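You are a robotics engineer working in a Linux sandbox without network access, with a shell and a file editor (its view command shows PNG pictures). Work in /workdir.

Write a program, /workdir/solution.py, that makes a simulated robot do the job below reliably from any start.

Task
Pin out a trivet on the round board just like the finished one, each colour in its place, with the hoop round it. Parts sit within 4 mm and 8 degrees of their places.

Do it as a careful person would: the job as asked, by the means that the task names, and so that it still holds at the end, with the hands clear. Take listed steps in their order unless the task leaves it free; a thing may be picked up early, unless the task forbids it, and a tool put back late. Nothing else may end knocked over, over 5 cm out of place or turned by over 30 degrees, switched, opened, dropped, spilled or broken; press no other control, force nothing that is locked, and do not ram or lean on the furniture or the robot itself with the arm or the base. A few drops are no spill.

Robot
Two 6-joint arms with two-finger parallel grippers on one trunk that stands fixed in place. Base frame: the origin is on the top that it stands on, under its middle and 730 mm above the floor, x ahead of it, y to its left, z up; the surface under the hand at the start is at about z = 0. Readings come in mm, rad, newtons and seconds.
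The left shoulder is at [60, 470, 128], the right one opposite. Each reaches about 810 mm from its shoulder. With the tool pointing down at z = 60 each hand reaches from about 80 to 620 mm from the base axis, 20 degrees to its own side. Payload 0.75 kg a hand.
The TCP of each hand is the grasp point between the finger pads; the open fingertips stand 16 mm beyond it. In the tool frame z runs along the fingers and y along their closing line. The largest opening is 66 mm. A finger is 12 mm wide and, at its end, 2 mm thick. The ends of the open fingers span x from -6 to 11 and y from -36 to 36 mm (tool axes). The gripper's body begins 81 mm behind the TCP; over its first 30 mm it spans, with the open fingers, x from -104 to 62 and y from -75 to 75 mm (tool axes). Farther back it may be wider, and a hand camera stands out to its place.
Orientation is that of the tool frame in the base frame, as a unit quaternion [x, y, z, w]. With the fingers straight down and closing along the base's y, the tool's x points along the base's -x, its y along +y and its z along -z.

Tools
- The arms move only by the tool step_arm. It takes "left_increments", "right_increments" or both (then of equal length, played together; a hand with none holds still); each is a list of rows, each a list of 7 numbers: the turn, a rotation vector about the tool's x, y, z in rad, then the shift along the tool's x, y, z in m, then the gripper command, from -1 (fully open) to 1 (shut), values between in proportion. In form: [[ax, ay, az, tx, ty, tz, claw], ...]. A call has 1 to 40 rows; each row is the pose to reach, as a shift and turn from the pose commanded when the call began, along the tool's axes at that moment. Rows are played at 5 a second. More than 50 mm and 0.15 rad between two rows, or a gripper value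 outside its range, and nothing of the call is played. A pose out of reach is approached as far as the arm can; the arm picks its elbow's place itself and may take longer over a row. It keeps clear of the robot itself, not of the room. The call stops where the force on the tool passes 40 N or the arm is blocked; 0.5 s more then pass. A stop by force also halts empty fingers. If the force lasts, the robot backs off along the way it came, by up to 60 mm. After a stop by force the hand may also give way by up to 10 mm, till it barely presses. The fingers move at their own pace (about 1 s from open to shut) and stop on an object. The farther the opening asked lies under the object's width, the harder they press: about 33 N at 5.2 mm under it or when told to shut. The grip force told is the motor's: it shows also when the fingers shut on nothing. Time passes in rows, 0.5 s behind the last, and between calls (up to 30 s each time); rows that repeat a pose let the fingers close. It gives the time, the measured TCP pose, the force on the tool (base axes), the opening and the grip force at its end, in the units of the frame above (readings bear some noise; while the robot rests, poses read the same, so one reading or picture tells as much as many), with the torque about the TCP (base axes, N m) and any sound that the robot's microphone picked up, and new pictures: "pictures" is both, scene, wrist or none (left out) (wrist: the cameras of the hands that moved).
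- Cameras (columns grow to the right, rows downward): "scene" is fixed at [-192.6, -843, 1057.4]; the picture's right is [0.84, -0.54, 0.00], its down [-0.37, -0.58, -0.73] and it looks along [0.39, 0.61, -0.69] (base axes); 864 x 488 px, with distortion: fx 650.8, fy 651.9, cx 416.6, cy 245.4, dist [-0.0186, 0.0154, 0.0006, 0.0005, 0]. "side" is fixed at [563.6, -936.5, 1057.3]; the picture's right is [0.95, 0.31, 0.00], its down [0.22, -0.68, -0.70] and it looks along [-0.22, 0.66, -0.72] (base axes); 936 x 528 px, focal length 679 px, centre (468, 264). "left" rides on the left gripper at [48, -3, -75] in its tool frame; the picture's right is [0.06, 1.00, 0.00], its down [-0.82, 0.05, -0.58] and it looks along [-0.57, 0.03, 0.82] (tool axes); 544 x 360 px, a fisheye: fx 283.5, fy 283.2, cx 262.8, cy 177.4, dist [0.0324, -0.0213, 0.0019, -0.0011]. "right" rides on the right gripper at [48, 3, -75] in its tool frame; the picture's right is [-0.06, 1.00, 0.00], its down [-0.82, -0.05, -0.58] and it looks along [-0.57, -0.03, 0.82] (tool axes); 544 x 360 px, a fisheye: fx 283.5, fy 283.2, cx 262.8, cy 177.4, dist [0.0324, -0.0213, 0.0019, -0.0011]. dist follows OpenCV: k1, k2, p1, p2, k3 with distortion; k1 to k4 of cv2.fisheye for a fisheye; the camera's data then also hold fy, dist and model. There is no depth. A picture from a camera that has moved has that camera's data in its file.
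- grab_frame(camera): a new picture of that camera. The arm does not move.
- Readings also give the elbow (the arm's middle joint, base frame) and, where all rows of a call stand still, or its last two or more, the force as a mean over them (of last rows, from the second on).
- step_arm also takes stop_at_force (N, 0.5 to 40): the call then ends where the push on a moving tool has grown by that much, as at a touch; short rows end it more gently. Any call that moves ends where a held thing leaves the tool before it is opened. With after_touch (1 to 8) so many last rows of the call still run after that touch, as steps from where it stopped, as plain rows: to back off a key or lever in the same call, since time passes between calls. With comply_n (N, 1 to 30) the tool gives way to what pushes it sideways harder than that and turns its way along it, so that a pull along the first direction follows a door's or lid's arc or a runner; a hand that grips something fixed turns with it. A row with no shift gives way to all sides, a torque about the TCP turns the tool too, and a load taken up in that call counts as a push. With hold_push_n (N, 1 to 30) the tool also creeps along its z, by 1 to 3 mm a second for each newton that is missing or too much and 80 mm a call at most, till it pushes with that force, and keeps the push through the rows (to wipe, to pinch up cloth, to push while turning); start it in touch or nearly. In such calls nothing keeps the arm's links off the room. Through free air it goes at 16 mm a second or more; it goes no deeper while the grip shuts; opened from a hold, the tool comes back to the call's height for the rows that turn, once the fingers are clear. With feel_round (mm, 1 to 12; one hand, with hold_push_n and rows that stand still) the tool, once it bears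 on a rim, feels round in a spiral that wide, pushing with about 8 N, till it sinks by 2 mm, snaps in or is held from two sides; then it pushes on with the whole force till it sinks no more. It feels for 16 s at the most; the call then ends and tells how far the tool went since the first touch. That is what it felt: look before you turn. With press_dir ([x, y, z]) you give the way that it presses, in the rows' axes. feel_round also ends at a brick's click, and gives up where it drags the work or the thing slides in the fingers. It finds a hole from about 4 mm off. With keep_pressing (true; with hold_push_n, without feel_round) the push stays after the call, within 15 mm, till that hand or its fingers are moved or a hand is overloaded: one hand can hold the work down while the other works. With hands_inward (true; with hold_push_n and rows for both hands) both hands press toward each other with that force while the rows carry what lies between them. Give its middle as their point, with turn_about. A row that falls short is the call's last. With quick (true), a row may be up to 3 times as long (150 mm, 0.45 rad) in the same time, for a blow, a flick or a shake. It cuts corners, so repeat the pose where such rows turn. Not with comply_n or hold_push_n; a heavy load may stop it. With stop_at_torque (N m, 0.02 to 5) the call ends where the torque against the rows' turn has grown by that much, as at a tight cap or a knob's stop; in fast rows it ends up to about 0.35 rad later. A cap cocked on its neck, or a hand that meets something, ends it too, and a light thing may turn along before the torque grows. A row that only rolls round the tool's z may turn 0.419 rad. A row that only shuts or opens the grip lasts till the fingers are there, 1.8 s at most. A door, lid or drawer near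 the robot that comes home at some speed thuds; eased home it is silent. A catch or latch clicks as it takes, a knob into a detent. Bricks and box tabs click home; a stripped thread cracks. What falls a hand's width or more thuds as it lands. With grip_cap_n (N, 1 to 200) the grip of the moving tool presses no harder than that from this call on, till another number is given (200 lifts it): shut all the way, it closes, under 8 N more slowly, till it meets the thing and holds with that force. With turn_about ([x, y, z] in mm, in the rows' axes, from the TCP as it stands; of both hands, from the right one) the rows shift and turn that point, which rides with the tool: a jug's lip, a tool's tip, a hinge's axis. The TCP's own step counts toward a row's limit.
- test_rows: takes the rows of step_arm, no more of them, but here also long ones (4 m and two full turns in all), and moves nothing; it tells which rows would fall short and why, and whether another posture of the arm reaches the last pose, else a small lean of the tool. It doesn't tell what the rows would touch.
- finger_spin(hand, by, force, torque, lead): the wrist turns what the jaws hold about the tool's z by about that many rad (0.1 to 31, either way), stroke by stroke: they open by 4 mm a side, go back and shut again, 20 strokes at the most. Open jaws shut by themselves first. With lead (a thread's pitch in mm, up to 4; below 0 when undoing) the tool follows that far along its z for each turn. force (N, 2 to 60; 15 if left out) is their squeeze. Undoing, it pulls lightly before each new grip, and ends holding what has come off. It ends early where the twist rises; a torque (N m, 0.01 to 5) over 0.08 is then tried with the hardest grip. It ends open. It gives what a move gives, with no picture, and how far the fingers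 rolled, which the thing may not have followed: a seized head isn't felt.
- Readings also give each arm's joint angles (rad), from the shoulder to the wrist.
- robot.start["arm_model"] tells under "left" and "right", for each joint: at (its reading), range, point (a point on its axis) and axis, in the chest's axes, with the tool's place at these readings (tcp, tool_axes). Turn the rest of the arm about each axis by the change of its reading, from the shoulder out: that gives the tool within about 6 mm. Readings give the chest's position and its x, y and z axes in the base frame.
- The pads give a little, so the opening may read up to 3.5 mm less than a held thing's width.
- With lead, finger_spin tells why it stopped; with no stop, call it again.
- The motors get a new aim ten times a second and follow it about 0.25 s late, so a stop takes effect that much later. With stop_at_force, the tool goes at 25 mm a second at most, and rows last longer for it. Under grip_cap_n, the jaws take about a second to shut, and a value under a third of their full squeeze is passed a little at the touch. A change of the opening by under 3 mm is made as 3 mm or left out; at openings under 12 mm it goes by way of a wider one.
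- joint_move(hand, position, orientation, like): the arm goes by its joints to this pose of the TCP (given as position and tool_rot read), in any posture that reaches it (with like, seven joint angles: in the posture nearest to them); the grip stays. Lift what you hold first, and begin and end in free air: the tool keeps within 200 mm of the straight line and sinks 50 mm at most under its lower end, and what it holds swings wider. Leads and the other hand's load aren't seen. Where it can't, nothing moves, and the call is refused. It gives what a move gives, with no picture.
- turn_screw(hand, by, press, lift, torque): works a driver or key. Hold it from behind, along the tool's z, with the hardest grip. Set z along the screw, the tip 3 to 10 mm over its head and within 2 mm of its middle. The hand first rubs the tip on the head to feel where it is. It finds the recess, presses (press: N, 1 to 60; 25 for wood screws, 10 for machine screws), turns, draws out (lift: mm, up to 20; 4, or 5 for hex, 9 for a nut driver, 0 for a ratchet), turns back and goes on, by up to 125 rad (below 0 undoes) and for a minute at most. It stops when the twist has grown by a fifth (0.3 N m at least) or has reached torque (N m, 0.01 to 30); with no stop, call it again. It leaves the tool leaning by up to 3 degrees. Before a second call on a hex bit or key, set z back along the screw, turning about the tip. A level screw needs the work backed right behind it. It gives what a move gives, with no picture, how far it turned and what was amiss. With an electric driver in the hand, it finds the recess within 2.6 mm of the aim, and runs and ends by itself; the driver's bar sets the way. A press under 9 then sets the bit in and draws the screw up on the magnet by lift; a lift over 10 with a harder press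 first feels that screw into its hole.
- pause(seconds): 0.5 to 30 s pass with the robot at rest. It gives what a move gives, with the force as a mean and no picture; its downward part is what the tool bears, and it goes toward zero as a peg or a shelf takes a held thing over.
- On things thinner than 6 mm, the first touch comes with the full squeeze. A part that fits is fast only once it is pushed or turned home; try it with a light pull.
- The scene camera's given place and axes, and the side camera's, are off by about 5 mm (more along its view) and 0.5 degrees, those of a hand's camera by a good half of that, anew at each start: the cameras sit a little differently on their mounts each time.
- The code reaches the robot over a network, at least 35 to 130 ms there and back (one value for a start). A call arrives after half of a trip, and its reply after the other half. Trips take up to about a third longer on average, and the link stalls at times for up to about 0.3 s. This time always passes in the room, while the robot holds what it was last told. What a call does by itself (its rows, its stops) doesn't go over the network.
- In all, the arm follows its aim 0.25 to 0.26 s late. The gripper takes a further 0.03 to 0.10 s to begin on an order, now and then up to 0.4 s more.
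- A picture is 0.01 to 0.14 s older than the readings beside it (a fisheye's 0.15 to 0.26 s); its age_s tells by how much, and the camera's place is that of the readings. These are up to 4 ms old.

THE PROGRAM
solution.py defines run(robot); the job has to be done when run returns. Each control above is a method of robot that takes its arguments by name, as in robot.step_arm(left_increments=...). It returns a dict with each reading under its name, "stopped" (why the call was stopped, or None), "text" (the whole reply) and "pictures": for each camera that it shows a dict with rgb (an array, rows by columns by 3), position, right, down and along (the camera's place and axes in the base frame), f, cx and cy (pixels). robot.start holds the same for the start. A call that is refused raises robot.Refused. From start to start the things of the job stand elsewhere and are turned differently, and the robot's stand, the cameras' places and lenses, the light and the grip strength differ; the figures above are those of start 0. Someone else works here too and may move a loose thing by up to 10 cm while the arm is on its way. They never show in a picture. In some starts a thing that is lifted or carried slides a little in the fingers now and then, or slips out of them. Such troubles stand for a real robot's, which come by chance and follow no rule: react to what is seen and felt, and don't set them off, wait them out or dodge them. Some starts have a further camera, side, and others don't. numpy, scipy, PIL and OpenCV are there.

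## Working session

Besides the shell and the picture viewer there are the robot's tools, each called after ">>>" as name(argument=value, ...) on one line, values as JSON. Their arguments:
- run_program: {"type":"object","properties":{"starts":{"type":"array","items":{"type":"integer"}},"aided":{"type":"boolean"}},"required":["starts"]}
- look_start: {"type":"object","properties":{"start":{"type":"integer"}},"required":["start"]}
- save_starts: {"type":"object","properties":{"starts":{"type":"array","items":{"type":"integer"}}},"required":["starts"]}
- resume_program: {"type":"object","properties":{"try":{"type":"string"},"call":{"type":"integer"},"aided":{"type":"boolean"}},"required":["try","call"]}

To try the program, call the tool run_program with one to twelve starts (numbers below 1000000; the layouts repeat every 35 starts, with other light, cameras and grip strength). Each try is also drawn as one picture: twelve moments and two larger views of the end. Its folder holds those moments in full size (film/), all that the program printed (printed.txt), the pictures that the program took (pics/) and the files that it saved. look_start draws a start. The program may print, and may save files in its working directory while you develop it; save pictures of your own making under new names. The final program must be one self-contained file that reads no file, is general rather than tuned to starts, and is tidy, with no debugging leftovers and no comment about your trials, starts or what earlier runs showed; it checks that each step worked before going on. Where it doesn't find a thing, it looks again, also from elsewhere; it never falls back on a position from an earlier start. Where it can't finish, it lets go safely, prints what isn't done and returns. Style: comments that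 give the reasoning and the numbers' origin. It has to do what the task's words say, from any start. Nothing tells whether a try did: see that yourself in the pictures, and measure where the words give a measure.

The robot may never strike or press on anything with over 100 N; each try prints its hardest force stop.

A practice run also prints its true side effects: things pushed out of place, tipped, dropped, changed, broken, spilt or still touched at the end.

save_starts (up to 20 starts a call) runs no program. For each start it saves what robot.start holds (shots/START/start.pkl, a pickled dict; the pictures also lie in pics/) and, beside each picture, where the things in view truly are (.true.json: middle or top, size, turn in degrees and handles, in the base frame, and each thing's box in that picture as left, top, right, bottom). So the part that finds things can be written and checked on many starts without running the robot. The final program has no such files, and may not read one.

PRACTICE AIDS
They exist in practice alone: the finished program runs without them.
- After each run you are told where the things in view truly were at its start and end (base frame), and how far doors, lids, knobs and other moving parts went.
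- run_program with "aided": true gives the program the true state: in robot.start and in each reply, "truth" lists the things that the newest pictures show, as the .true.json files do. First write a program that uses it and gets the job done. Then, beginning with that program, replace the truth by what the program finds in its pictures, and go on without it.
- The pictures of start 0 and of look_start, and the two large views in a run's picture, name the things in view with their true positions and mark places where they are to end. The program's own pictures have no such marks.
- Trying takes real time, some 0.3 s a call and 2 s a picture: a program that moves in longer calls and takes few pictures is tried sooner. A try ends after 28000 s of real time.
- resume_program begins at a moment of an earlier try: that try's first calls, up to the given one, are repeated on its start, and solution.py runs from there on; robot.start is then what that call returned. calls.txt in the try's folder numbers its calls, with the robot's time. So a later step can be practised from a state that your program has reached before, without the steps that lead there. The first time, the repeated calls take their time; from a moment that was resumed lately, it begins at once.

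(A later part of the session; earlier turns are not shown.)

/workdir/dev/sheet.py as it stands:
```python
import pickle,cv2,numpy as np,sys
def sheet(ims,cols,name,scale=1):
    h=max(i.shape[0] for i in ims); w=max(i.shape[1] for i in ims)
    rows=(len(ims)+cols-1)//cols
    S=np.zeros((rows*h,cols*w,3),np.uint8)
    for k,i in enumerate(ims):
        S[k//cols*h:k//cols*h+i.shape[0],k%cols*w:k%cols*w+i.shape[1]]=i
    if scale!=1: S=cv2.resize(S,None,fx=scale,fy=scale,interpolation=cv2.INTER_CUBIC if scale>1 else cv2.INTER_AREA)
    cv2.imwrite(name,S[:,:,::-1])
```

View /workdir/dev/a.png

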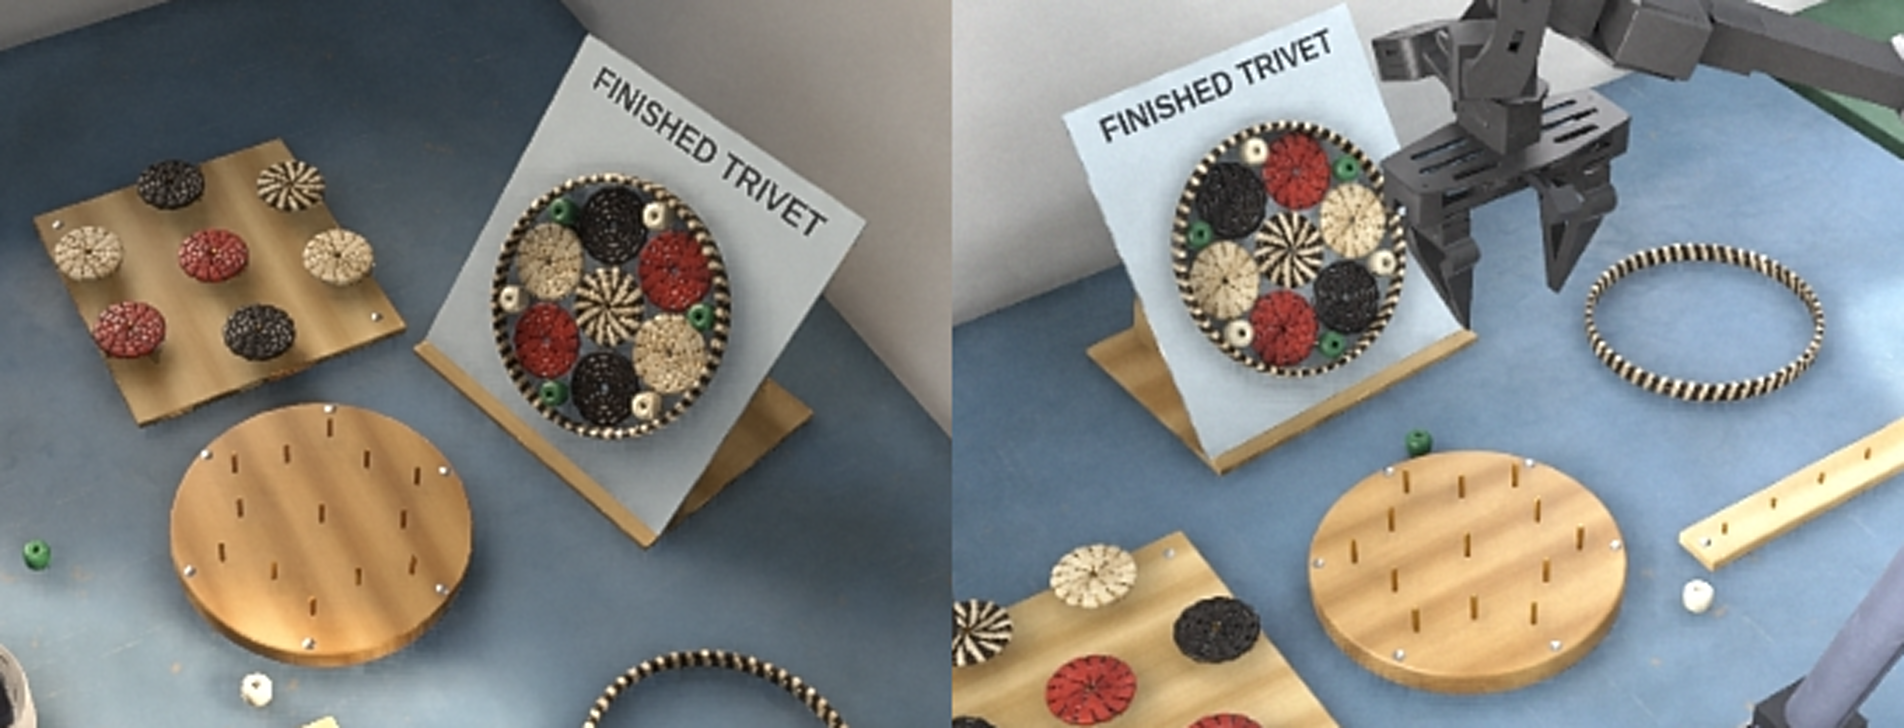

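View /workdir/dev/b.png

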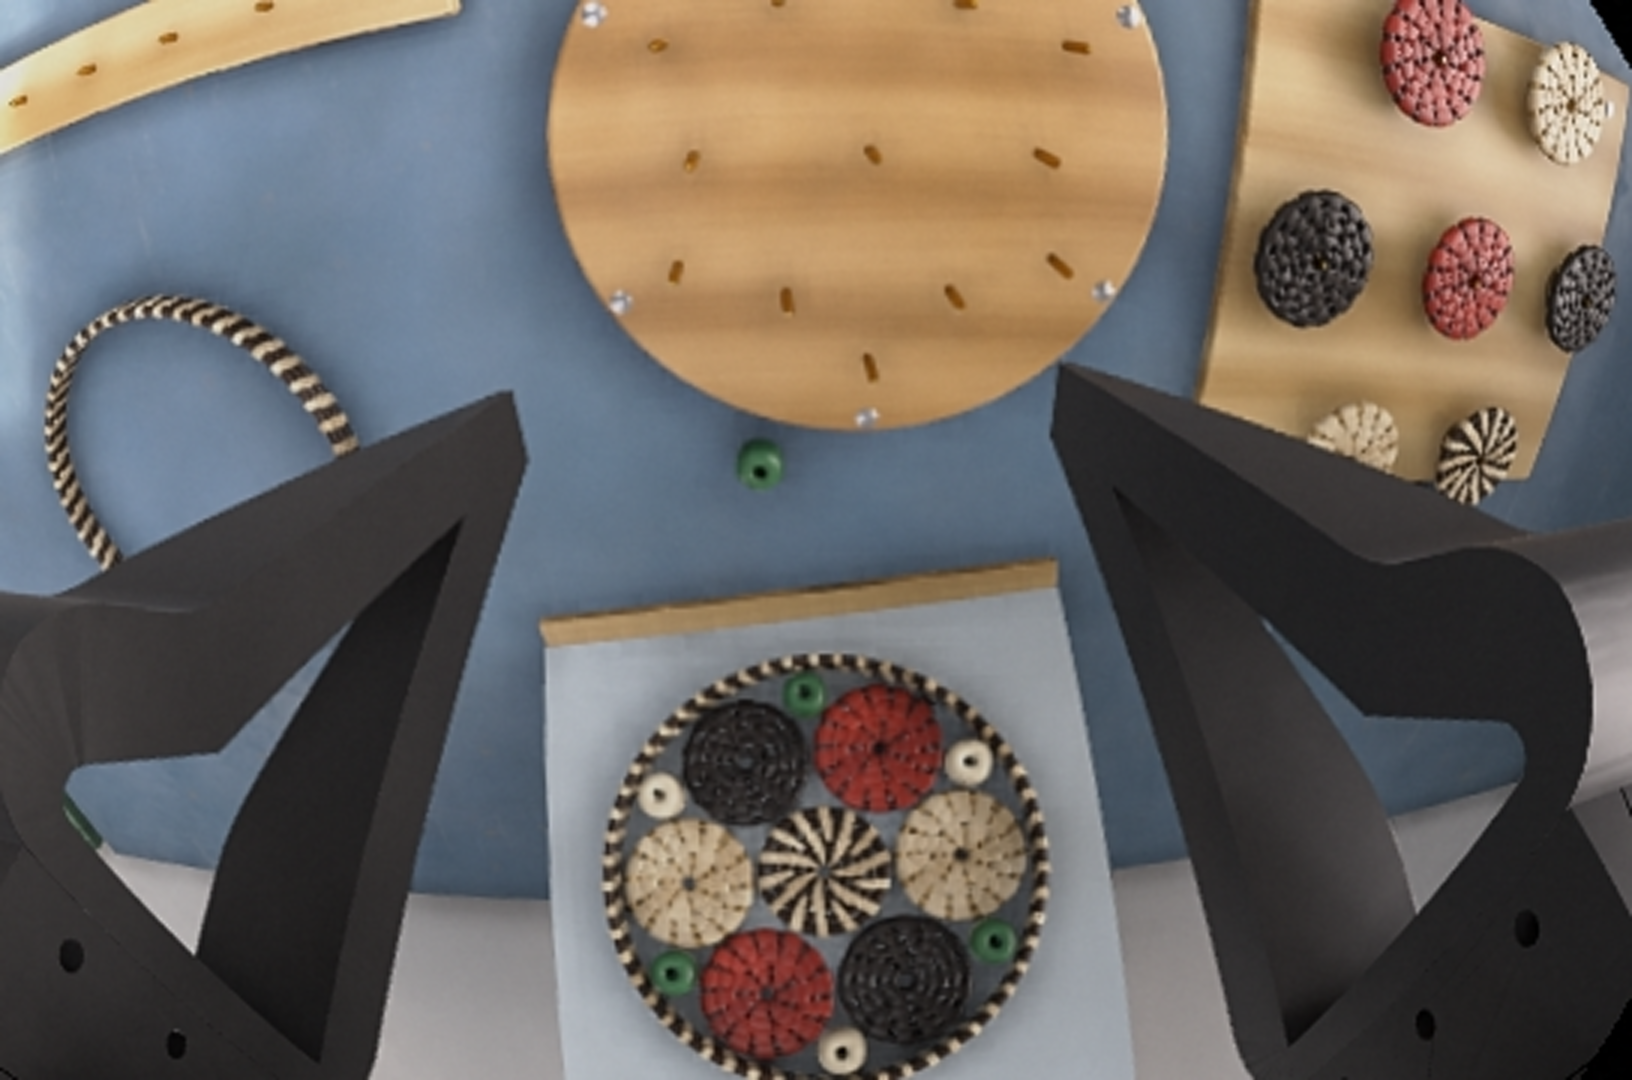

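View /workdir/runs/003_start7/pics/000_side.png

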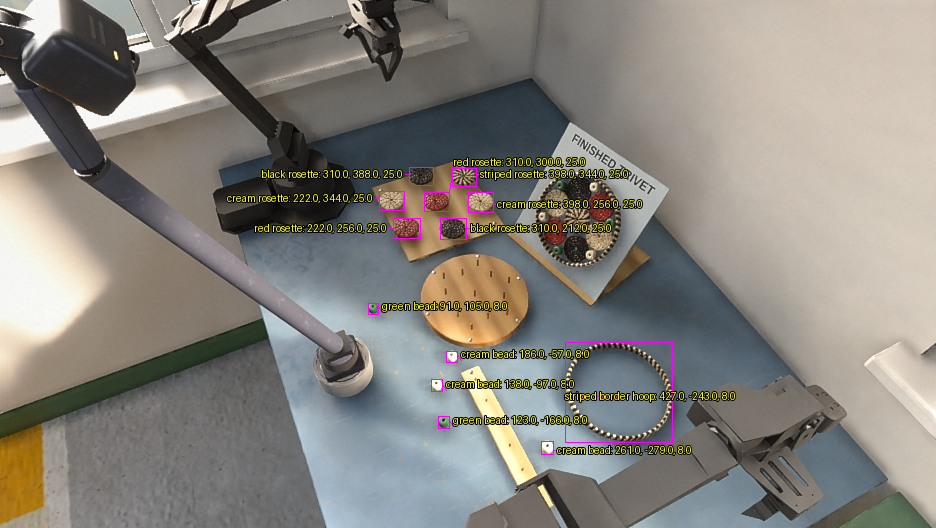

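```bash
cd /workdir; ls -R runs | head -30; python3 -c "
import sys; sys.path.insert(0,'dev')
from sheet import *
D=[pickle.load(open(f'shots/{s}/start.pkl','rb')) for s in range(35)]
for s in range(35):
    p=D[s]['pictures']
    print(s,[(c,p[c]['rgb'].shape[:2],np.round(p[c]['position']).tolist(),p[c]['f']) for c in ('scene','side')], p['right']['f'],p['right']['rgb'].shape,p['left']['f'],p['right']['cx'],p['right']['cy'],p['right'].get('dist'))
" | cut -c1-260
```

```text
runs:
003_start7

runs/003_start7:
pics

runs/003_start7/pics:
000_left.json
000_left.png
000_right.json
000_right.png
000_scene.json
000_scene.png
000_side.json
000_side.png
0 [('scene', (488, 864), [-193.0, -843.0, 1057.0], 650.8), ('side', (528, 936), [564.0, -936.0, 1057.0], 679.1)] 283.5 (360, 544, 3) 283.5 262.8 177.4 [ 0.0324 -0.0213  0.0019 -0.0011]
1 [('scene', (488, 864), [-439.0, 514.0, 870.0], 650.8), ('side', (528, 936), [-302.0, -553.0, 870.0], 579.0)] 283.5 (360, 544, 3) 283.5 262.8 177.4 [ 0.0324 -0.0213  0.0019 -0.0011]
2 [('scene', (488, 864), [-521.0, -819.0, 918.0], 650.8), ('side', (528, 936), [226.0, -746.0, 789.0], 516.1)] 283.5 (360, 544, 3) 283.5 262.8 177.4 [ 0.0324 -0.0213  0.0019 -0.0011]
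3 [('scene', (488, 864), [-101.0, -701.0, 898.0], 565.5), ('side', (528, 936), [-336.0, -1191.0, 1415.0], 725.3)] 283.5 (360, 544, 3) 283.5 262.8 177.4 [ 0.0324 -0.0213  0.0019 -0.0011]
4 [('scene', (488, 864), [-302.0, -936.0, 959.0], 650.8), ('side', (528, 936), [-410.0, 630.0, 756.0], 725.3)] 283.5 (360, 544, 3) 283.5 262.8 177.4 [ 0.0324 -0.0213  0.0019 -0.0011]
5 [('scene', (488, 864), [-155.0, -751.0, 1181.0], 650.8), ('side', (528, 936), [-169.0, 433.0, 911.0], 725.3)] 283.5 (360, 544, 3) 283.5 262.8 177.4 [ 0.0324 -0.0213  0.0019 -0.0011]
6 [('scene', (488, 864), [-68.0, 6.0, 1122.0], 618.6), ('side', (528, 936), [591.0, -816.0, 1189.0], 633.4)] 283.5 (360, 544, 3) 283.5 262.8 177.4 [ 0.0324 -0.0213  0.0019 -0.0011]
7 [('scene', (488, 864), [-197.0, 359.0, 971.0], 605.1), ('side', (528, 936), [-8.0, -542.0, 971.0], 588.0)] 283.5 (360, 544, 3) 283.5 262.8 177.4 [ 0.0324 -0.0213  0.0019 -0.0011]
8 [('scene', (488, 864), [-61.0, 502.0, 904.0], 635.1), ('side', (528, 936), [687.0, -922.0, 919.0], 722.6)] 283.5 (360, 544, 3) 283.5 262.8 177.4 [ 0.0324 -0.0213  0.0019 -0.0011]
9 [('scene', (488, 864), [-202.0, -644.0, 1245.0], 634.5), ('side', (528, 936), [-219.0, 470.0, 962.0], 725.3)] 283.5 (360, 544, 3) 283.5 262.8 177.4 [ 0.0324 -0.0213  0.0019 -0.0011]
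10 [('scene', (488, 864), [-350.0, 523.0, 785.0], 650.8), ('side', (528, 936), [533.0, -742.0, 696.0], 563.4)] 283.5 (360, 544, 3) 283.5 262.8 177.4 [ 0.0324 -0.0213  0.0019 -0.0011]
11 [('scene', (488, 864), [-196.0, -464.0, 862.0], 547.5), ('side', (528, 936), [114.0, 574.0, 954.0], 644.7)] 283.5 (360, 544, 3) 283.5 262.8 177.4 [ 0.0324 -0.0213  0.0019 -0.0011]
12 [('scene', (488, 864), [-481.0, 317.0, 669.0], 650.8), ('side', (528, 936), [243.0, -818.0, 669.0], 526.3)] 283.5 (360, 544, 3) 283.5 262.8 177.4 [ 0.0324 -0.0213  0.0019 -0.0011]
13 [('scene', (488, 864), [-289.0, 526.0, 818.0], 650.8), ('side', (528, 936), [594.0, -503.0, 818.0], 492.7)] 283.5 (360, 544, 3) 283.5 262.8 177.4 [ 0.0324 -0.0213  0.0019 -0.0011]
14 [('scene', (488, 864), [-95.0, 1.0, 646.0], 322.6), ('side', (528, 936), [-322.0, -693.0, 1024.0], 725.3)] 283.5 (360, 544, 3) 283.5 262.8 177.4 [ 0.0324 -0.0213  0.0019 -0.0011]
15 [('scene', (488, 864), [-315.0, -421.0, 656.0], 494.5), ('side', (528, 936), [-558.0, -621.0, 1428.0], 725.3)] 283.5 (360, 544, 3) 283.5 262.8 177.4 [ 0.0324 -0.0213  0.0019 -0.0011]
16 [('scene', (488, 864), [-221.0, -728.0, 834.0], 650.8), ('side', (528, 936), [-524.0, -1230.0, 1301.0], 725.3)] 283.5 (360, 544, 3) 283.5 262.8 177.4 [ 0.0324 -0.0213  0.0019 -0.0011]
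17 [('scene', (488, 864), [-297.0, -531.0, 867.0], 596.6), ('side', (528, 936), [-688.0, -914.0, 1380.0], 725.3)] 283.5 (360, 544, 3) 283.5 262.8 177.4 [ 0.0324 -0.0213  0.0019 -0.0011]
18 [('scene', (488, 864), [650.0, -703.0, 685.0], 468.4), ('side', (528, 936), [-40.0, -984.0, 876.0], 719.1)] 283.5 (360, 544, 3) 283.5 262.8 177.4 [ 0.0324 -0.0213  0.0019 -0.0011]
19 [('scene', (488, 864), [-349.0, -931.0, 884.0], 650.8), ('side', (528, 936), [655.0, -629.0, 654.0], 560.5)] 283.5 (360, 544, 3) 283.5 262.8 177.4 [ 0.0324 -0.0213  0.0019 -0.0011]
20 [('scene', (488, 864), [-266.0, 412.0, 860.0], 650.8), ('side', (528, 936), [271.0, -689.0, 860.0], 512.8)] 283.5 (360, 544, 3) 283.5 262.8 177.4 [ 0.0324 -0.0213  0.0019 -0.0011]
21 [('scene', (488, 864), [-314.0, -646.0, 720.0], 650.8), ('side', (528, 936), [-90.0, -24.0, 1136.0], 725.3)] 283.5 (360, 544, 3) 283.5 262.8 177.4 [ 0.0324 -0.0213  0.0019 -0.0011]
22 [('scene', (488, 864), [-507.0, 383.0, 801.0], 650.8), ('side', (528, 936), [-192.0, -703.0, 801.0], 608.9)] 283.5 (360, 544, 3) 283.5 262.8 177.4 [ 0.0324 -0.0213  0.0019 -0.0011]
23 [('scene', (488, 864), [482.0, -806.0, 637.0], 488.5), ('side', (528, 936), [-416.0, 563.0, 328.0], 725.3)] 283.5 (360, 544, 3) 283.5 262.8 177.4 [ 0.0324 -0.0213  0.0019 -0.0011]
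24 [('scene', (488, 864), [-140.0, -503.0, 854.0], 541.8), ('side', (528, 936), [369.0, -799.0, 629.0], 543.5)] 283.5 (360, 544, 3) 283.5 262.8 177.4 [ 0.0324 -0.0213  0.0019 -0.0011]
25 [('scene', (488, 864), [-122.0, -699.0, 858.0], 492.8), ('side', (528, 936), [-327.0, -1216.0, 1361.0], 725.3)] 283.5 (360, 544, 3) 283.5 262.8 177.4 [ 0.0324 -0.0213  0.0019 -0.0011]
26 [('scene', (488, 864), [-340.0, 547.0, 771.0], 650.8), ('side', (528, 936), [682.0, -952.0, 980.0], 706.1)] 283.5 (360, 544, 3) 283.5 262.8 177.4 [ 0.0324 -0.0213  0.0019 -0.0011]
27 [('scene', (488, 864), [-270.0, -480.0, 830.0], 562.4), ('side', (528, 936), [-705.0, -837.0, 1326.0], 725.3)] 283.5 (360, 544, 3) 283.5 262.8 177.4 [ 0.0324 -0.0213  0.0019 -0.0011]
28 [('scene', (488, 864), [605.0, -962.0, 925.0], 650.8), ('side', (528, 936), [22.0, 67.0, 1075.0], 725.3)] 283.5 (360, 544, 3) 283.5 262.8 177.4 [ 0.0324 -0.0213  0.0019 -0.0011]
29 [('scene', (488, 864), [-250.0, -971.0, 950.0], 650.8), ('side', (528, 936), [-622.0, -1704.0, 1339.0], 725.3)] 283.5 (360, 544, 3) 283.5 262.8 177.4 [ 0.0324 -0.0213  0.0019 -0.0011]
30 [('scene', (488, 864), [-266.0, 585.0, 716.0], 610.5), ('side', (528, 936), [68.0, -542.0, 963.0], 557.0)] 283.5 (360, 544, 3) 283.5 262.8 177.4 [ 0.0324 -0.0213  0.0019 -0.0011]
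31 [('scene', (488, 864), [-321.0, 454.0, 731.0], 645.2), ('side', (528, 936), [-227.0, -603.0, 731.0], 541.6)] 283.5 (360, 544, 3) 283.5 262.8 177.4 [ 0.0324 -0.0213  0.0019 -0.0011]
32 [('scene', (488, 864), [-349.0, -756.0, 437.0], 650.8), ('side', (528, 936), [643.0, -759.0, 655.0], 535.5)] 283.5 (360, 544, 3) 283.5 262.8 177.4 [ 0.0324 -0.0213  0.0019 -0.0011]
33 [('scene', (488, 864), [120.0, 628.0, 901.0], 602.5), ('side', (528, 936), [149.0, -884.0, 511.0], 711.5)] 283.5 (360, 544, 3) 283.5 262.8 177.4 [ 0.0324 -0.0213  0.0019 -0.0011]
34 [('scene', (488, 864), [-134.0, 401.0, 964.0], 559.0), ('side', (528, 936), [-67.0, -500.0, 964.0], 567.2)] 283.5 (360, 544, 3) 283.5 262.8 177.4 [ 0.0324 -0.0213  0.0019 -0.0011]
```

```bash
cd /workdir; cat > dev/explib.py <<'E'
import numpy as np, pickle, time, os
from scipy.spatial.transform import Rotation as Rot
DOWN=np.diag([-1.,1,-1])
def ori(yaw=0,pitch=0):
    return Rot.from_euler('z',yaw,degrees=True).as_matrix()@Rot.from_euler('y',pitch,degrees=True).as_matrix()@DOWN
class Ex:
    def __init__(s,robot):
        s.r=robot; s.last=robot.start; s.log=[('start',{},robot.start)]; s.claw={'left':-1,'right':-1}
    def pose(s,h):
        return np.array(s.last[h+'_position']),Rot.from_quat(s.last[h+'_tool_rot']).as_matrix()
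    def call(s,h,rows,tag='',**kw):
        t=time.time()
        s.last=s.r.step_arm(**{h+'_increments':[list(map(float,r)) for r in rows]},**kw)
        s.log.append((tag,dict(h=h,rows=rows,**kw),s.last))
        p,R=s.pose(h)
        print(f"{len(s.log)-1} {tag} {h} t={s.last['time_s']} p={p} e={np.round(Rot.from_matrix(R@DOWN.T).as_euler('xyz',degrees=True),2)} F={s.last[h+'_contact_force']} w={s.last[h+'_width']} gf={s.last[h+'_gripper_force']} stop={s.last['stopped']} wall={time.time()-t:.1f}")
        return s.last
    def go(s,h,p,R=None,claw=None,step=30,hold=1,tag='',**kw):
        p0,R0=s.pose(h)
        if R is None: R=R0
        if claw is not None: s.claw[h]=claw
        d=R0.T@(np.array(p,float)-p0); w=Rot.from_matrix(R0.T@R).as_rotvec()
        n=int(max(1,np.ceil(np.linalg.norm(d)/step),np.ceil(np.linalg.norm(w)/0.12)))
        rows=[[*(w*k/n),*(d*k/n/1000),s.claw[h]] for k in range(1,n+1)]
        rows+=[rows[-1]]*hold
        return s.call(h,rows,tag=tag or f'go{np.round(p,1).tolist()}',**kw)
    def rel(s,h,d,claw=None,n=1,hold=1,tag='',**kw):
        p0,R0=s.pose(h)
        if claw is not None: s.claw[h]=claw
        dd=R0.T@np.array(d,float)
        rows=[[0,0,0,*(dd*k/n/1000),s.claw[h]] for k in range(1,n+1)]
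        rows+=[rows[-1]]*hold
        return s.call(h,rows,tag=tag or f'rel{d}',**kw)
    def save(s,name='log.pkl'):
        pickle.dump(s.log,open(name,'wb'))
E
cat > dev/exp1.py <<'E'
def run(robot):
    print(os.getcwd(), [a for a in dir(robot) if not a.startswith('_')])
    e=Ex(robot)
    W=dict(pictures='wrist')
    try:
        h='right'
        e.go(h,[290,40,220],ori(),**W)
        print(e.last['text']); print({k:type(v) for k,v in e.last.items()})
        e.go(h,[250,40,200],ori(),**W)
        e.go(h,[250,40,150],ori(),**W)
        e.go(h,[250,40,100],ori(),**W)
        e.go(h,[290,40,75],ori(),**W)
        e.go(h,[290,40,75],ori(),**W)
        for d in ([1,0,0],[1,0,0],[1,0,0],[2,0,0],[-1,0,0],[-1,0,0],[-2,0,0],[-2,0,0],[0,2,0],[0,2,0],[0,-2,0],[0,-2,0],[0,-2,0],[0,0,2],[0,0,2],[0,0,-2],[0,0,-2]):
            e.rel(h,d,**W)
        e.rel(h,[0,0,0],claw=0.45,hold=5,**W)
        e.rel(h,[0,0,0],claw=1,hold=5,**W)
        e.rel(h,[0,0,0],claw=-1,hold=5,**W)
        e.go(h,[290,40,90],ori(45),**W)
        e.go(h,[290,40,90],ori(90),**W)
        e.go(h,[290,40,90],ori(-45),**W)
        e.go(h,[290,40,90],ori(-90),**W)
        e.go(h,[290,40,150],ori(0),**W)
        e.go(h,[300,-300,220],ori(0),pictures='both')
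        h='left'
        e.go(h,[260,300,200],ori(),**W)
        e.go(h,[260,300,120],ori(),**W)
        e.go(h,[222,256,75],ori(),**W)
        e.go(h,[222,256,55],ori(),**W)
        e.go(h,[222,256,120],ori(),**W)
        e.go(h,[250,40,150],ori(),**W)
        e.go(h,[290,40,75],ori(),**W)
        e.go(h,[290,40,90],ori(-45),**W)
        e.go(h,[290,40,90],ori(-90),**W)
        e.go(h,[290,40,90],ori(45),**W)
        e.go(h,[290,40,200],ori(),**W)
    finally:
        e.save()
E
cat dev/explib.py dev/exp1.py > solution.py
```

```text
(no output)
```

>>> run_program(starts=[0], aided=true)

```text
start 0: the program ran to its end; ended at 71 s after 43 calls; force stops 0; side effects: none; picture: runs/004_start0/film.png
truly, at the start (base frame, mm): striped rosette middle [398.0, 344.0, 25.0], turned 90.0 degrees; cream rosette middle [222.0, 344.0, 25.0], turned 90.0 degrees; red rosette middle [222.0, 256.0, 25.0], turned 90.0 degrees; black rosette middle [310.0, 388.0, 25.0], turned 90.0 degrees; cream rosette middle [398.0, 256.0, 25.0], turned 99.0 degrees; red rosette middle [310.0, 300.0, 25.0], turned 90.0 degrees; black rosette middle [310.0, 212.0, 25.0], turned 90.0 degrees; green bead middle [132.0, -230.0, 8.0], turned -6.0 degrees; cream bead middle [144.0, -56.0, 8.0], turned -158.0 degrees; green bead middle [274.0, -117.0, 8.0], turned 129.0 degrees; cream bead middle [14.0, -81.0, 8.0], turned -123.0 degrees; green bead middle [256.0, -270.0, 8.0], turned 85.0 degrees; cream bead middle [91.0, -231.0, 8.0], turned 117.0 degrees; striped border hoop middle [481.0, -249.0, 8.0], turned -158.0 degrees; finished trivet middle [568.0, 86.0, 114.0], turned -84.0 degrees
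truly, at the end (base frame, mm): striped rosette middle [398.0, 344.0, 25.0], turned 90.0 degrees; cream rosette middle [222.0, 344.0, 25.0], turned 90.0 degrees; red rosette middle [222.0, 256.0, 25.0], turned 90.0 degrees; black rosette middle [310.0, 388.0, 25.0], turned 90.0 degrees; cream rosette middle [398.0, 256.0, 25.0], turned 99.0 degrees; red rosette middle [310.0, 300.0, 25.0], turned 90.0 degrees; black rosette middle [310.0, 212.0, 25.0], turned 90.0 degrees; green bead middle [132.0, -230.0, 8.0], turned -6.0 degrees; cream bead middle [144.0, -56.0, 8.0], turned -158.0 degrees; green bead middle [274.0, -117.0, 8.0], turned 129.0 degrees; cream bead middle [14.0, -81.0, 8.0], turned -123.0 degrees; green bead middle [256.0, -270.0, 8.0], turned 85.0 degrees; cream bead middle [91.0, -231.0, 8.0], turned 117.0 degrees; striped border hoop middle [481.0, -249.0, 8.0], turned -158.0 degrees; finished trivet middle [568.0, 86.0, 114.0], turned -84.0 degrees
 gf=0.0 stop=None wall=2.3
25 rel[0, 0, 0] right t=28.1 p=[287.8  39.   62.1] e=[-0.8   0.46  0.34] F=[8.2, 18.5, 0.5] w=0.0 gf=24.4 stop=None wall=2.1
26 rel[0, 0, 0] right t=30.7 p=[287.5  39.   63.8] e=[-0.8   0.58  0.34] F=[-1.5, -4.4, -4.0] w=66.0 gf=0.2 stop=None wall=2.7
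27 go[290, 40, 90] right t=32.9 p=[289.8  40.   86.3] e=[-0.06  0.15 44.92] F=[10.4, 23.2, 0.9] w=66.0 gf=0.1 stop=None wall=2.1
28 go[290, 40, 90] right t=35.1 p=[290.4  40.4  92.6] e=[-2.400e-01  8.000e-02  8.984e+01] F=[9.1, 21.3, 1.0] w=66.0 gf=0.0 stop=None wall=2.1
29 go[290, 40, 90] right t=39.9 p=[290.2  40.1  89.3] e=[  0.06   0.15 -44.41] F=[9.9, 23.2, 1.9] w=66.0 gf=0.2 stop=None wall=4.3
30 go[290, 40, 90] right t=42.1 p=[290.1  39.8  90.1] e=[-8.000e-02  8.000e-02 -9.016e+01] F=[11.0, 22.3, 1.6] w=66.0 gf=0.0 stop=None wall=2.4
31 go[290, 40, 150] right t=45.7 p=[290.5  39.2 163.3] e=[ 1.03 -0.45 -0.46] F=[-6.8, -15.6, -4.6] w=66.0 gf=0.1 stop=None wall=3.3
32 go[300, -300, 220] right t=49.0 p=[ 302.2 -297.5  217.1] e=[0.34 0.23 0.46] F=[7.0, 5.1, 0.9] w=66.0 gf=0.0 stop=None wall=3.6
33 go[260, 300, 200] left t=50.8 p=[261.8 299.4 200.4] e=[0.34 0.46 0.  ] F=[7.8, -5.4, 4.0] w=66.0 gf=0.0 stop=None wall=2.4
34 go[260, 300, 120] left t=52.2 p=[259.  298.4 124.3] e=[-0.34 -0.57  0.  ] F=[0.5, -0.3, 5.2] w=66.0 gf=0.0 stop=None wall=1.7
35 go[222, 256, 75] left t=53.6 p=[221.7 256.3  74.9] e=[-0.23 -0.46 -0.11] F=[1.4, -0.7, 4.9] w=66.0 gf=0.2 stop=None wall=1.9
36 go[222, 256, 55] left t=54.6 p=[222.3 254.8  55.3] e=[-0.23  0.23 -0.23] F=[0.3, -1.6, 5.1] w=66.0 gf=0.0 stop=None wall=1.4
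37 go[222, 256, 120] left t=56.0 p=[218.8 259.9 110.5] e=[1.03 1.14 0.24] F=[0.4, -0.4, -6.9] w=66.0 gf=0.1 stop=None wall=1.9
38 go[250, 40, 150] left t=58.4 p=[252.   39.9 155.5] e=[-0.23 -0.57 -0.23] F=[-5.5, 13.2, -4.2] w=66.0 gf=0.1 stop=None wall=2.4
39 go[290, 40, 75] left t=59.8 p=[291.6  37.4  82.1] e=[-0.35 -0.69  0.46] F=[0.6, -1.9, 4.1] w=66.0 gf=0.1 stop=None wall=1.8
40 go[290, 40, 90] left t=62.0 p=[288.5  41.1  79.8] e=[  0.16   0.81 -45.18] F=[-0.3, -0.3, -2.3] w=66.0 gf=0.1 stop=None wall=2.5
41 go[290, 40, 90] left t=64.2 p=[289.   41.7  83.9] e=[ -0.81   0.97 -89.84] F=[2.0, -4.7, -2.8] w=66.0 gf=0.1 stop=None wall=2.4
42 go[290, 40, 90] left t=69.0 p=[291.7  39.4  89.6] e=[-0.4  -0.08 44.77] F=[4.7, -8.6, -2.8] w=66.0 gf=0.1 stop=None wall=3.8
43 go[290, 40, 200] left t=71.2 p=[288.8  41.3 201.4] e=[0.12 0.23 0.34] F=[-2.7, 5.7, -7.3] w=66.0 gf=0.1 stop=None wall=2.4
```

```bash
cd /workdir; ls runs/004_start0; ls runs/004_start0/pics | head -8; head -c 6500 runs/004_start0/printed.txt; head -5 runs/004_start0/calls.txt
```

```text
calls.txt
film
film.png
log.pkl
pics
printed.txt
solution.py
000_left.json
000_left.png
000_right.json
000_right.png
000_scene.json
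000_scene.png
000_side.json
000_side.png
/workdir/runs/004_start0 ['Refused', 'start']
1 go[290, 40, 220] right t=0.8 p=[289.2   4.5 223.3] e=[-0.46  0.46  0.34] F=[-1.6, -5.1, -0.6] w=66.0 gf=0.0 stop=None wall=1.5
time_s: 0.8
left_position: [300.5, 291.9, 338.5]
left_tool_rot: [0.0, 1.0, 0.004, -0.005]
left_contact_force: [3.0, -1.2, 4.6]
left_ft_torque: [0.06, 0.22, -0.06]
left_width: 66.0
left_gripper_force: 0.1
left_joint angles: [0.639, -0.127, 0.0, 1.34, 0.0, 1.943, 0.637]
left_elbow: [77.0, 456.8, 433.1]
right_position: [289.2, 4.5, 223.3]
right_tool_rot: [-0.003, 1.0, -0.004, -0.004]
right_contact_force: [-1.6, -5.1, -0.6]
right_ft_torque: [0.15, -0.12, 0.0]
right_width: 66.0
right_gripper_force: 0.0
right_joint angles: [1.121, 0.845, 0.0, 0.239, 0.003, 2.068, 1.117]
right_elbow: [175.0, -233.1, 283.1]
right hand out of reach, approached as far as the arm can: row 1 (row 1: the arm is stretched; short by 10.0 mm and 0.0 rad)
right joints allow a turn about the tool's z of: [1.92, -4.189]
chest position: [0.1, -0.0, 128.1]
chest axes: [[1.0, 0.0, 0.0], [0.0, 1.0, 0.0], [0.0, 0.0, 1.0]]
{'stopped': <class 'NoneType'>, 'text': <class 'str'>, 'time_s': <class 'float'>, 'left_position': <class 'list'>, 'left_tool_rot': <class 'list'>, 'left_contact_force': <class 'list'>, 'left_ft_torque': <class 'list'>, 'left_width': <class 'float'>, 'left_gripper_force': <class 'float'>, 'left_joint angles': <class 'list'>, 'left_elbow': <class 'list'>, 'right_position': <class 'list'>, 'right_tool_rot': <class 'list'>, 'right_contact_force': <class 'list'>, 'right_ft_torque': <class 'list'>, 'right_width': <class 'float'>, 'right_gripper_force': <class 'float'>, 'right_joint angles': <class 'list'>, 'right_elbow': <class 'list'>, 'right hand out of reach, approached as far as the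 arm can': <class 'str'>, "right joints allow a turn about the tool's z of": <class 'list'>, 'chest position': <class 'list'>, 'chest axes': <class 'list'>, 'truth': <class 'list'>, 'pictures': <class 'dict'>}
2 go[250, 40, 200] right t=1.8 p=[254.1  33.7 205.6] e=[ 0.34 -0.12  0.34] F=[-0.9, -0.9, 1.4] w=66.0 gf=0.0 stop=None wall=1.6
3 go[250, 40, 150] right t=3.1 p=[252.1  39.7 134.4] e=[-1.72  0.45 -0.47] F=[10.0, 24.2, 3.7] w=66.0 gf=0.1 stop=None wall=1.6
4 go[250, 40, 100] right t=4.3 p=[251.   39.2 100.2] e=[-0.23  0.11 -0.34] F=[8.2, 22.2, 1.0] w=66.0 gf=0.0 stop=None wall=1.6
5 go[290, 40, 75] right t=5.5 p=[288.8  40.   88.3] e=[ 1.38 -0.57 -0.01] F=[-6.9, -16.5, -0.9] w=66.0 gf=0.1 stop=None wall=1.6
6 go[290, 40, 75] right t=6.5 p=[289.6  41.9  75.6] e=[ 0.46 -0.12  0.34] F=[-7.5, -18.5, -2.2] w=66.0 gf=0.1 stop=None wall=1.9
7 rel[1, 0, 0] right t=7.5 p=[289.6  41.8  75.9] e=[ 0.46 -0.12  0.34] F=[-7.9, -17.3, -2.6] w=66.0 gf=0.1 stop=None wall=1.5
8 rel[1, 0, 0] right t=8.5 p=[290.3  42.2  75.3] e=[ 0.46 -0.12  0.34] F=[-8.2, -18.5, -3.2] w=66.0 gf=0.1 stop=None wall=1.5
9 rel[1, 0, 0] right t=9.5 p=[291.1  42.6  75.6] e=[ 0.34 -0.12  0.34] F=[-8.5, -18.2, -2.6] w=66.0 gf=0.0 stop=None wall=1.6
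10 rel[2, 0, 0] right t=10.5 p=[293.6  42.4  75.4] e=[ 0.34 -0.12  0.34] F=[-8.3, -18.2, -2.7] w=66.0 gf=0.0 stop=None wall=1.4
11 rel[-1, 0, 0] right t=11.5 p=[293.7  42.5  75.4] e=[ 0.34 -0.12  0.34] F=[-5.4, -14.0, -2.2] w=66.0 gf=0.2 stop=None wall=1.9
12 rel[-1, 0, 0] right t=12.5 p=[293.7  42.5  75.3] e=[ 0.34 -0.12  0.34] F=[1.0, 3.5, 2.6] w=66.0 gf=0.1 stop=None wall=1.6
13 rel[-2, 0, 0] right t=13.5 p=[292.8  41.6  73.2] e=[ 0.11 -0.    0.23] F=[4.0, 9.4, 2.4] w=66.0 gf=0.0 stop=None wall=1.6
14 rel[-2, 0, 0] right t=14.5 p=[290.6  41.4  69.9] e=[-0.23  0.12  0.34] F=[6.4, 13.8, 1.5] w=66.0 gf=0.1 stop=None wall=1.6
15 rel[0, 2, 0] right t=15.5 p=[289.3  42.9  71.9] e=[0.   0.   0.34] F=[-5.4, -14.2, -3.7] w=66.0 gf=0.0 stop=None wall=1.5
16 rel[0, 2, 0] right t=16.5 p=[289.9  44.9  76. ] e=[ 0.34 -0.12  0.34] F=[-8.5, -18.6, -2.2] w=66.0 gf=0.1 stop=None wall=1.7
17 rel[0, -2, 0] right t=17.5 p=[289.1  44.1  72.6] e=[0.   0.   0.34] F=[3.6, 11.4, 2.2] w=66.0 gf=0.1 stop=None wall=1.5
18 rel[0, -2, 0] right t=18.5 p=[288.5  42.1  67.2] e=[-0.46  0.23  0.34] F=[7.3, 16.9, 0.8] w=66.0 gf=0.1 stop=None wall=1.5
19 rel[0, -2, 0] right t=19.5 p=[287.2  39.2  61.4] e=[-1.03  0.46  0.34] F=[9.0, 19.9, -0.6] w=66.0 gf=0.1 stop=None wall=1.5
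20 rel[0, 0, 2] right t=20.5 p=[287.2  39.2  61.7] e=[-1.03  0.46  0.34] F=[7.8, 17.5, -1.8] w=66.0 gf=0.0 stop=None wall=1.5
21 rel[0, 0, 2] right t=21.5 p=[286.9  38.5  62.2] e=[-1.26  0.58  0.34] F=[1.4, 2.6, -5.1] w=66.0 gf=0.0 stop=None wall=1.6
22 rel[0, 0, -2] right t=22.7 p=[287.2  39.   62.7] e=[-1.14  0.46  0.34] F=[8.5, 19.3, -0.6] w=66.0 gf=0.1 stop=None wall=1.8
23 rel[0, 0, -2] right t=23.7 p=[287.4  39.5  62.8] e=[-0.92  0.46  0.23] F=[6.7, 16.6, -0.6] w=66.0 gf=0.1 stop=None wall=1.5
24 rel[0, 0, 0] right t=26.1 p=[287.3  39.3  61.7] e=[-0.8   0.58  0.34] F=[8.8, 21.8, -0.8] w=18.2 gf=0.0 stop=None wall=2.3
25 rel[0, 0, 0] right t=28.1 p=[287.8  39.   62.1] e=[-0.8   0.46  0.34] F=[8.2, 18.5, 0.5] w=0.0 gf=24.4 stop=None wall=2.1
26 rel[0, 0, 0] right t=30.7 p=[287.5  39.   63.8] e=[-0.8   0.58  0.34] F=[-1.5, -4.4, -4.0] w=66.0 gf=0.2 stop=None wall=2.7
27 go[290, 40, 90] right t=32.9 p=[289.8  40.   86.3] e=[-0.06  0.15 44.92] F=[10.4, 23.2, 0.9] w=66.0 gf=0.1 stop=None wall=2.1
28 go[290, 40, 90] right t=35.1 p=[290.4  40.4  92.6] e=[-2.400e-01  8.000e-02  8.984e+01] F=[9.1, 21.3, 1.0] w=66.0 gf=0.0 stop=None wall=2.1
29 go[290, 40, 90] right t=39.9 p=[290.2  40.1  89.3] e=[  0.06   0.15 -44.41] F=[9.9, 23.2, 1.9] w=66.0 gf=0.2 stop=None wall=4.3
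30 go[290, 40, 90] right t=42.1 p=[290.1  39.8  90.1] e=[-8.000e-02  8.000e-02 -9.016e+01] F=[11.0, 22.3, 1.6] w=66.0 gf=0.0 stop=None wall=2.4
31 go[290, 40, 150] right t=45.7 p=[290.5  39.2 163.3] e=[ 1.03 -0.45 -0.46] F=[-6.8, -15.6, -4.6] w=66.0 gf=0.1 stop=None wall=3.3
32 go[300, -300, 220] right t=49.0 p=[ 302.2 -297.5  217.1] e=[0.34 0.23 0.46] F=[7.0, 5.1, 0.9] w=66.0 gf=0.0 stop=None wall=3.6
33 go[260, 300, 200] left t=50.8 p=[261.8 299.4 200.4] e=[0.34 0.46 0.  ] F=[7.8, -5.4, 4.0] w=66.0 gf=0.0 stop=None wall=2.4
34 go[260, 300, 120] left t=52.2 p=[259.  298.4 124.3] e=[-0.34 -0.57  0.  ] F=[0.5, -0.3, 5.2] w=66.0 gf=0.0 stop=None wall=1.7
35 go[222, 256, 75] left t=53.6 p=[221.7 256.3  74.9] e=[-0.23 -0.46 -0.11] F=[1.4, -0.7, 4.9] w=66.0 gf=0.2 stop=None wall=1.9
36 go[222, 256, 55] left t=54.6 p=[222.3 254.8  55.3] e=[-0.23  0.23 -0.23] F=[0.3, -1.6, 5.1] w=66.0 gf=0.0 stop=None wall=1.4
37 go[222, 256, 120] left t=56.0 p=[218.8 259.1 0.8 s step_arm
2 1.8 s step_arm
3 3.1 s step_arm
4 4.3 s step_arm
5 5.5 s step_arm
```

```bash
cd /workdir; python3 -c "
import sys; sys.path.insert(0,'dev')
from sheet import *
L=pickle.load(open('runs/004_start0/log.pkl','rb'))
def im(i): return list(L[i][2]['pictures'].values())[0]['rgb']
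sheet([im(i) for i in [2,3,4,6,24,25,27,28,30]],3,'dev/a.png')
sheet([im(i) for i in [33,34,35,36]],2,'dev/b.png',1.6)
print(L[32][2]['pictures'].keys())
"
```

```text
dict_keys(['scene', 'right'])
```

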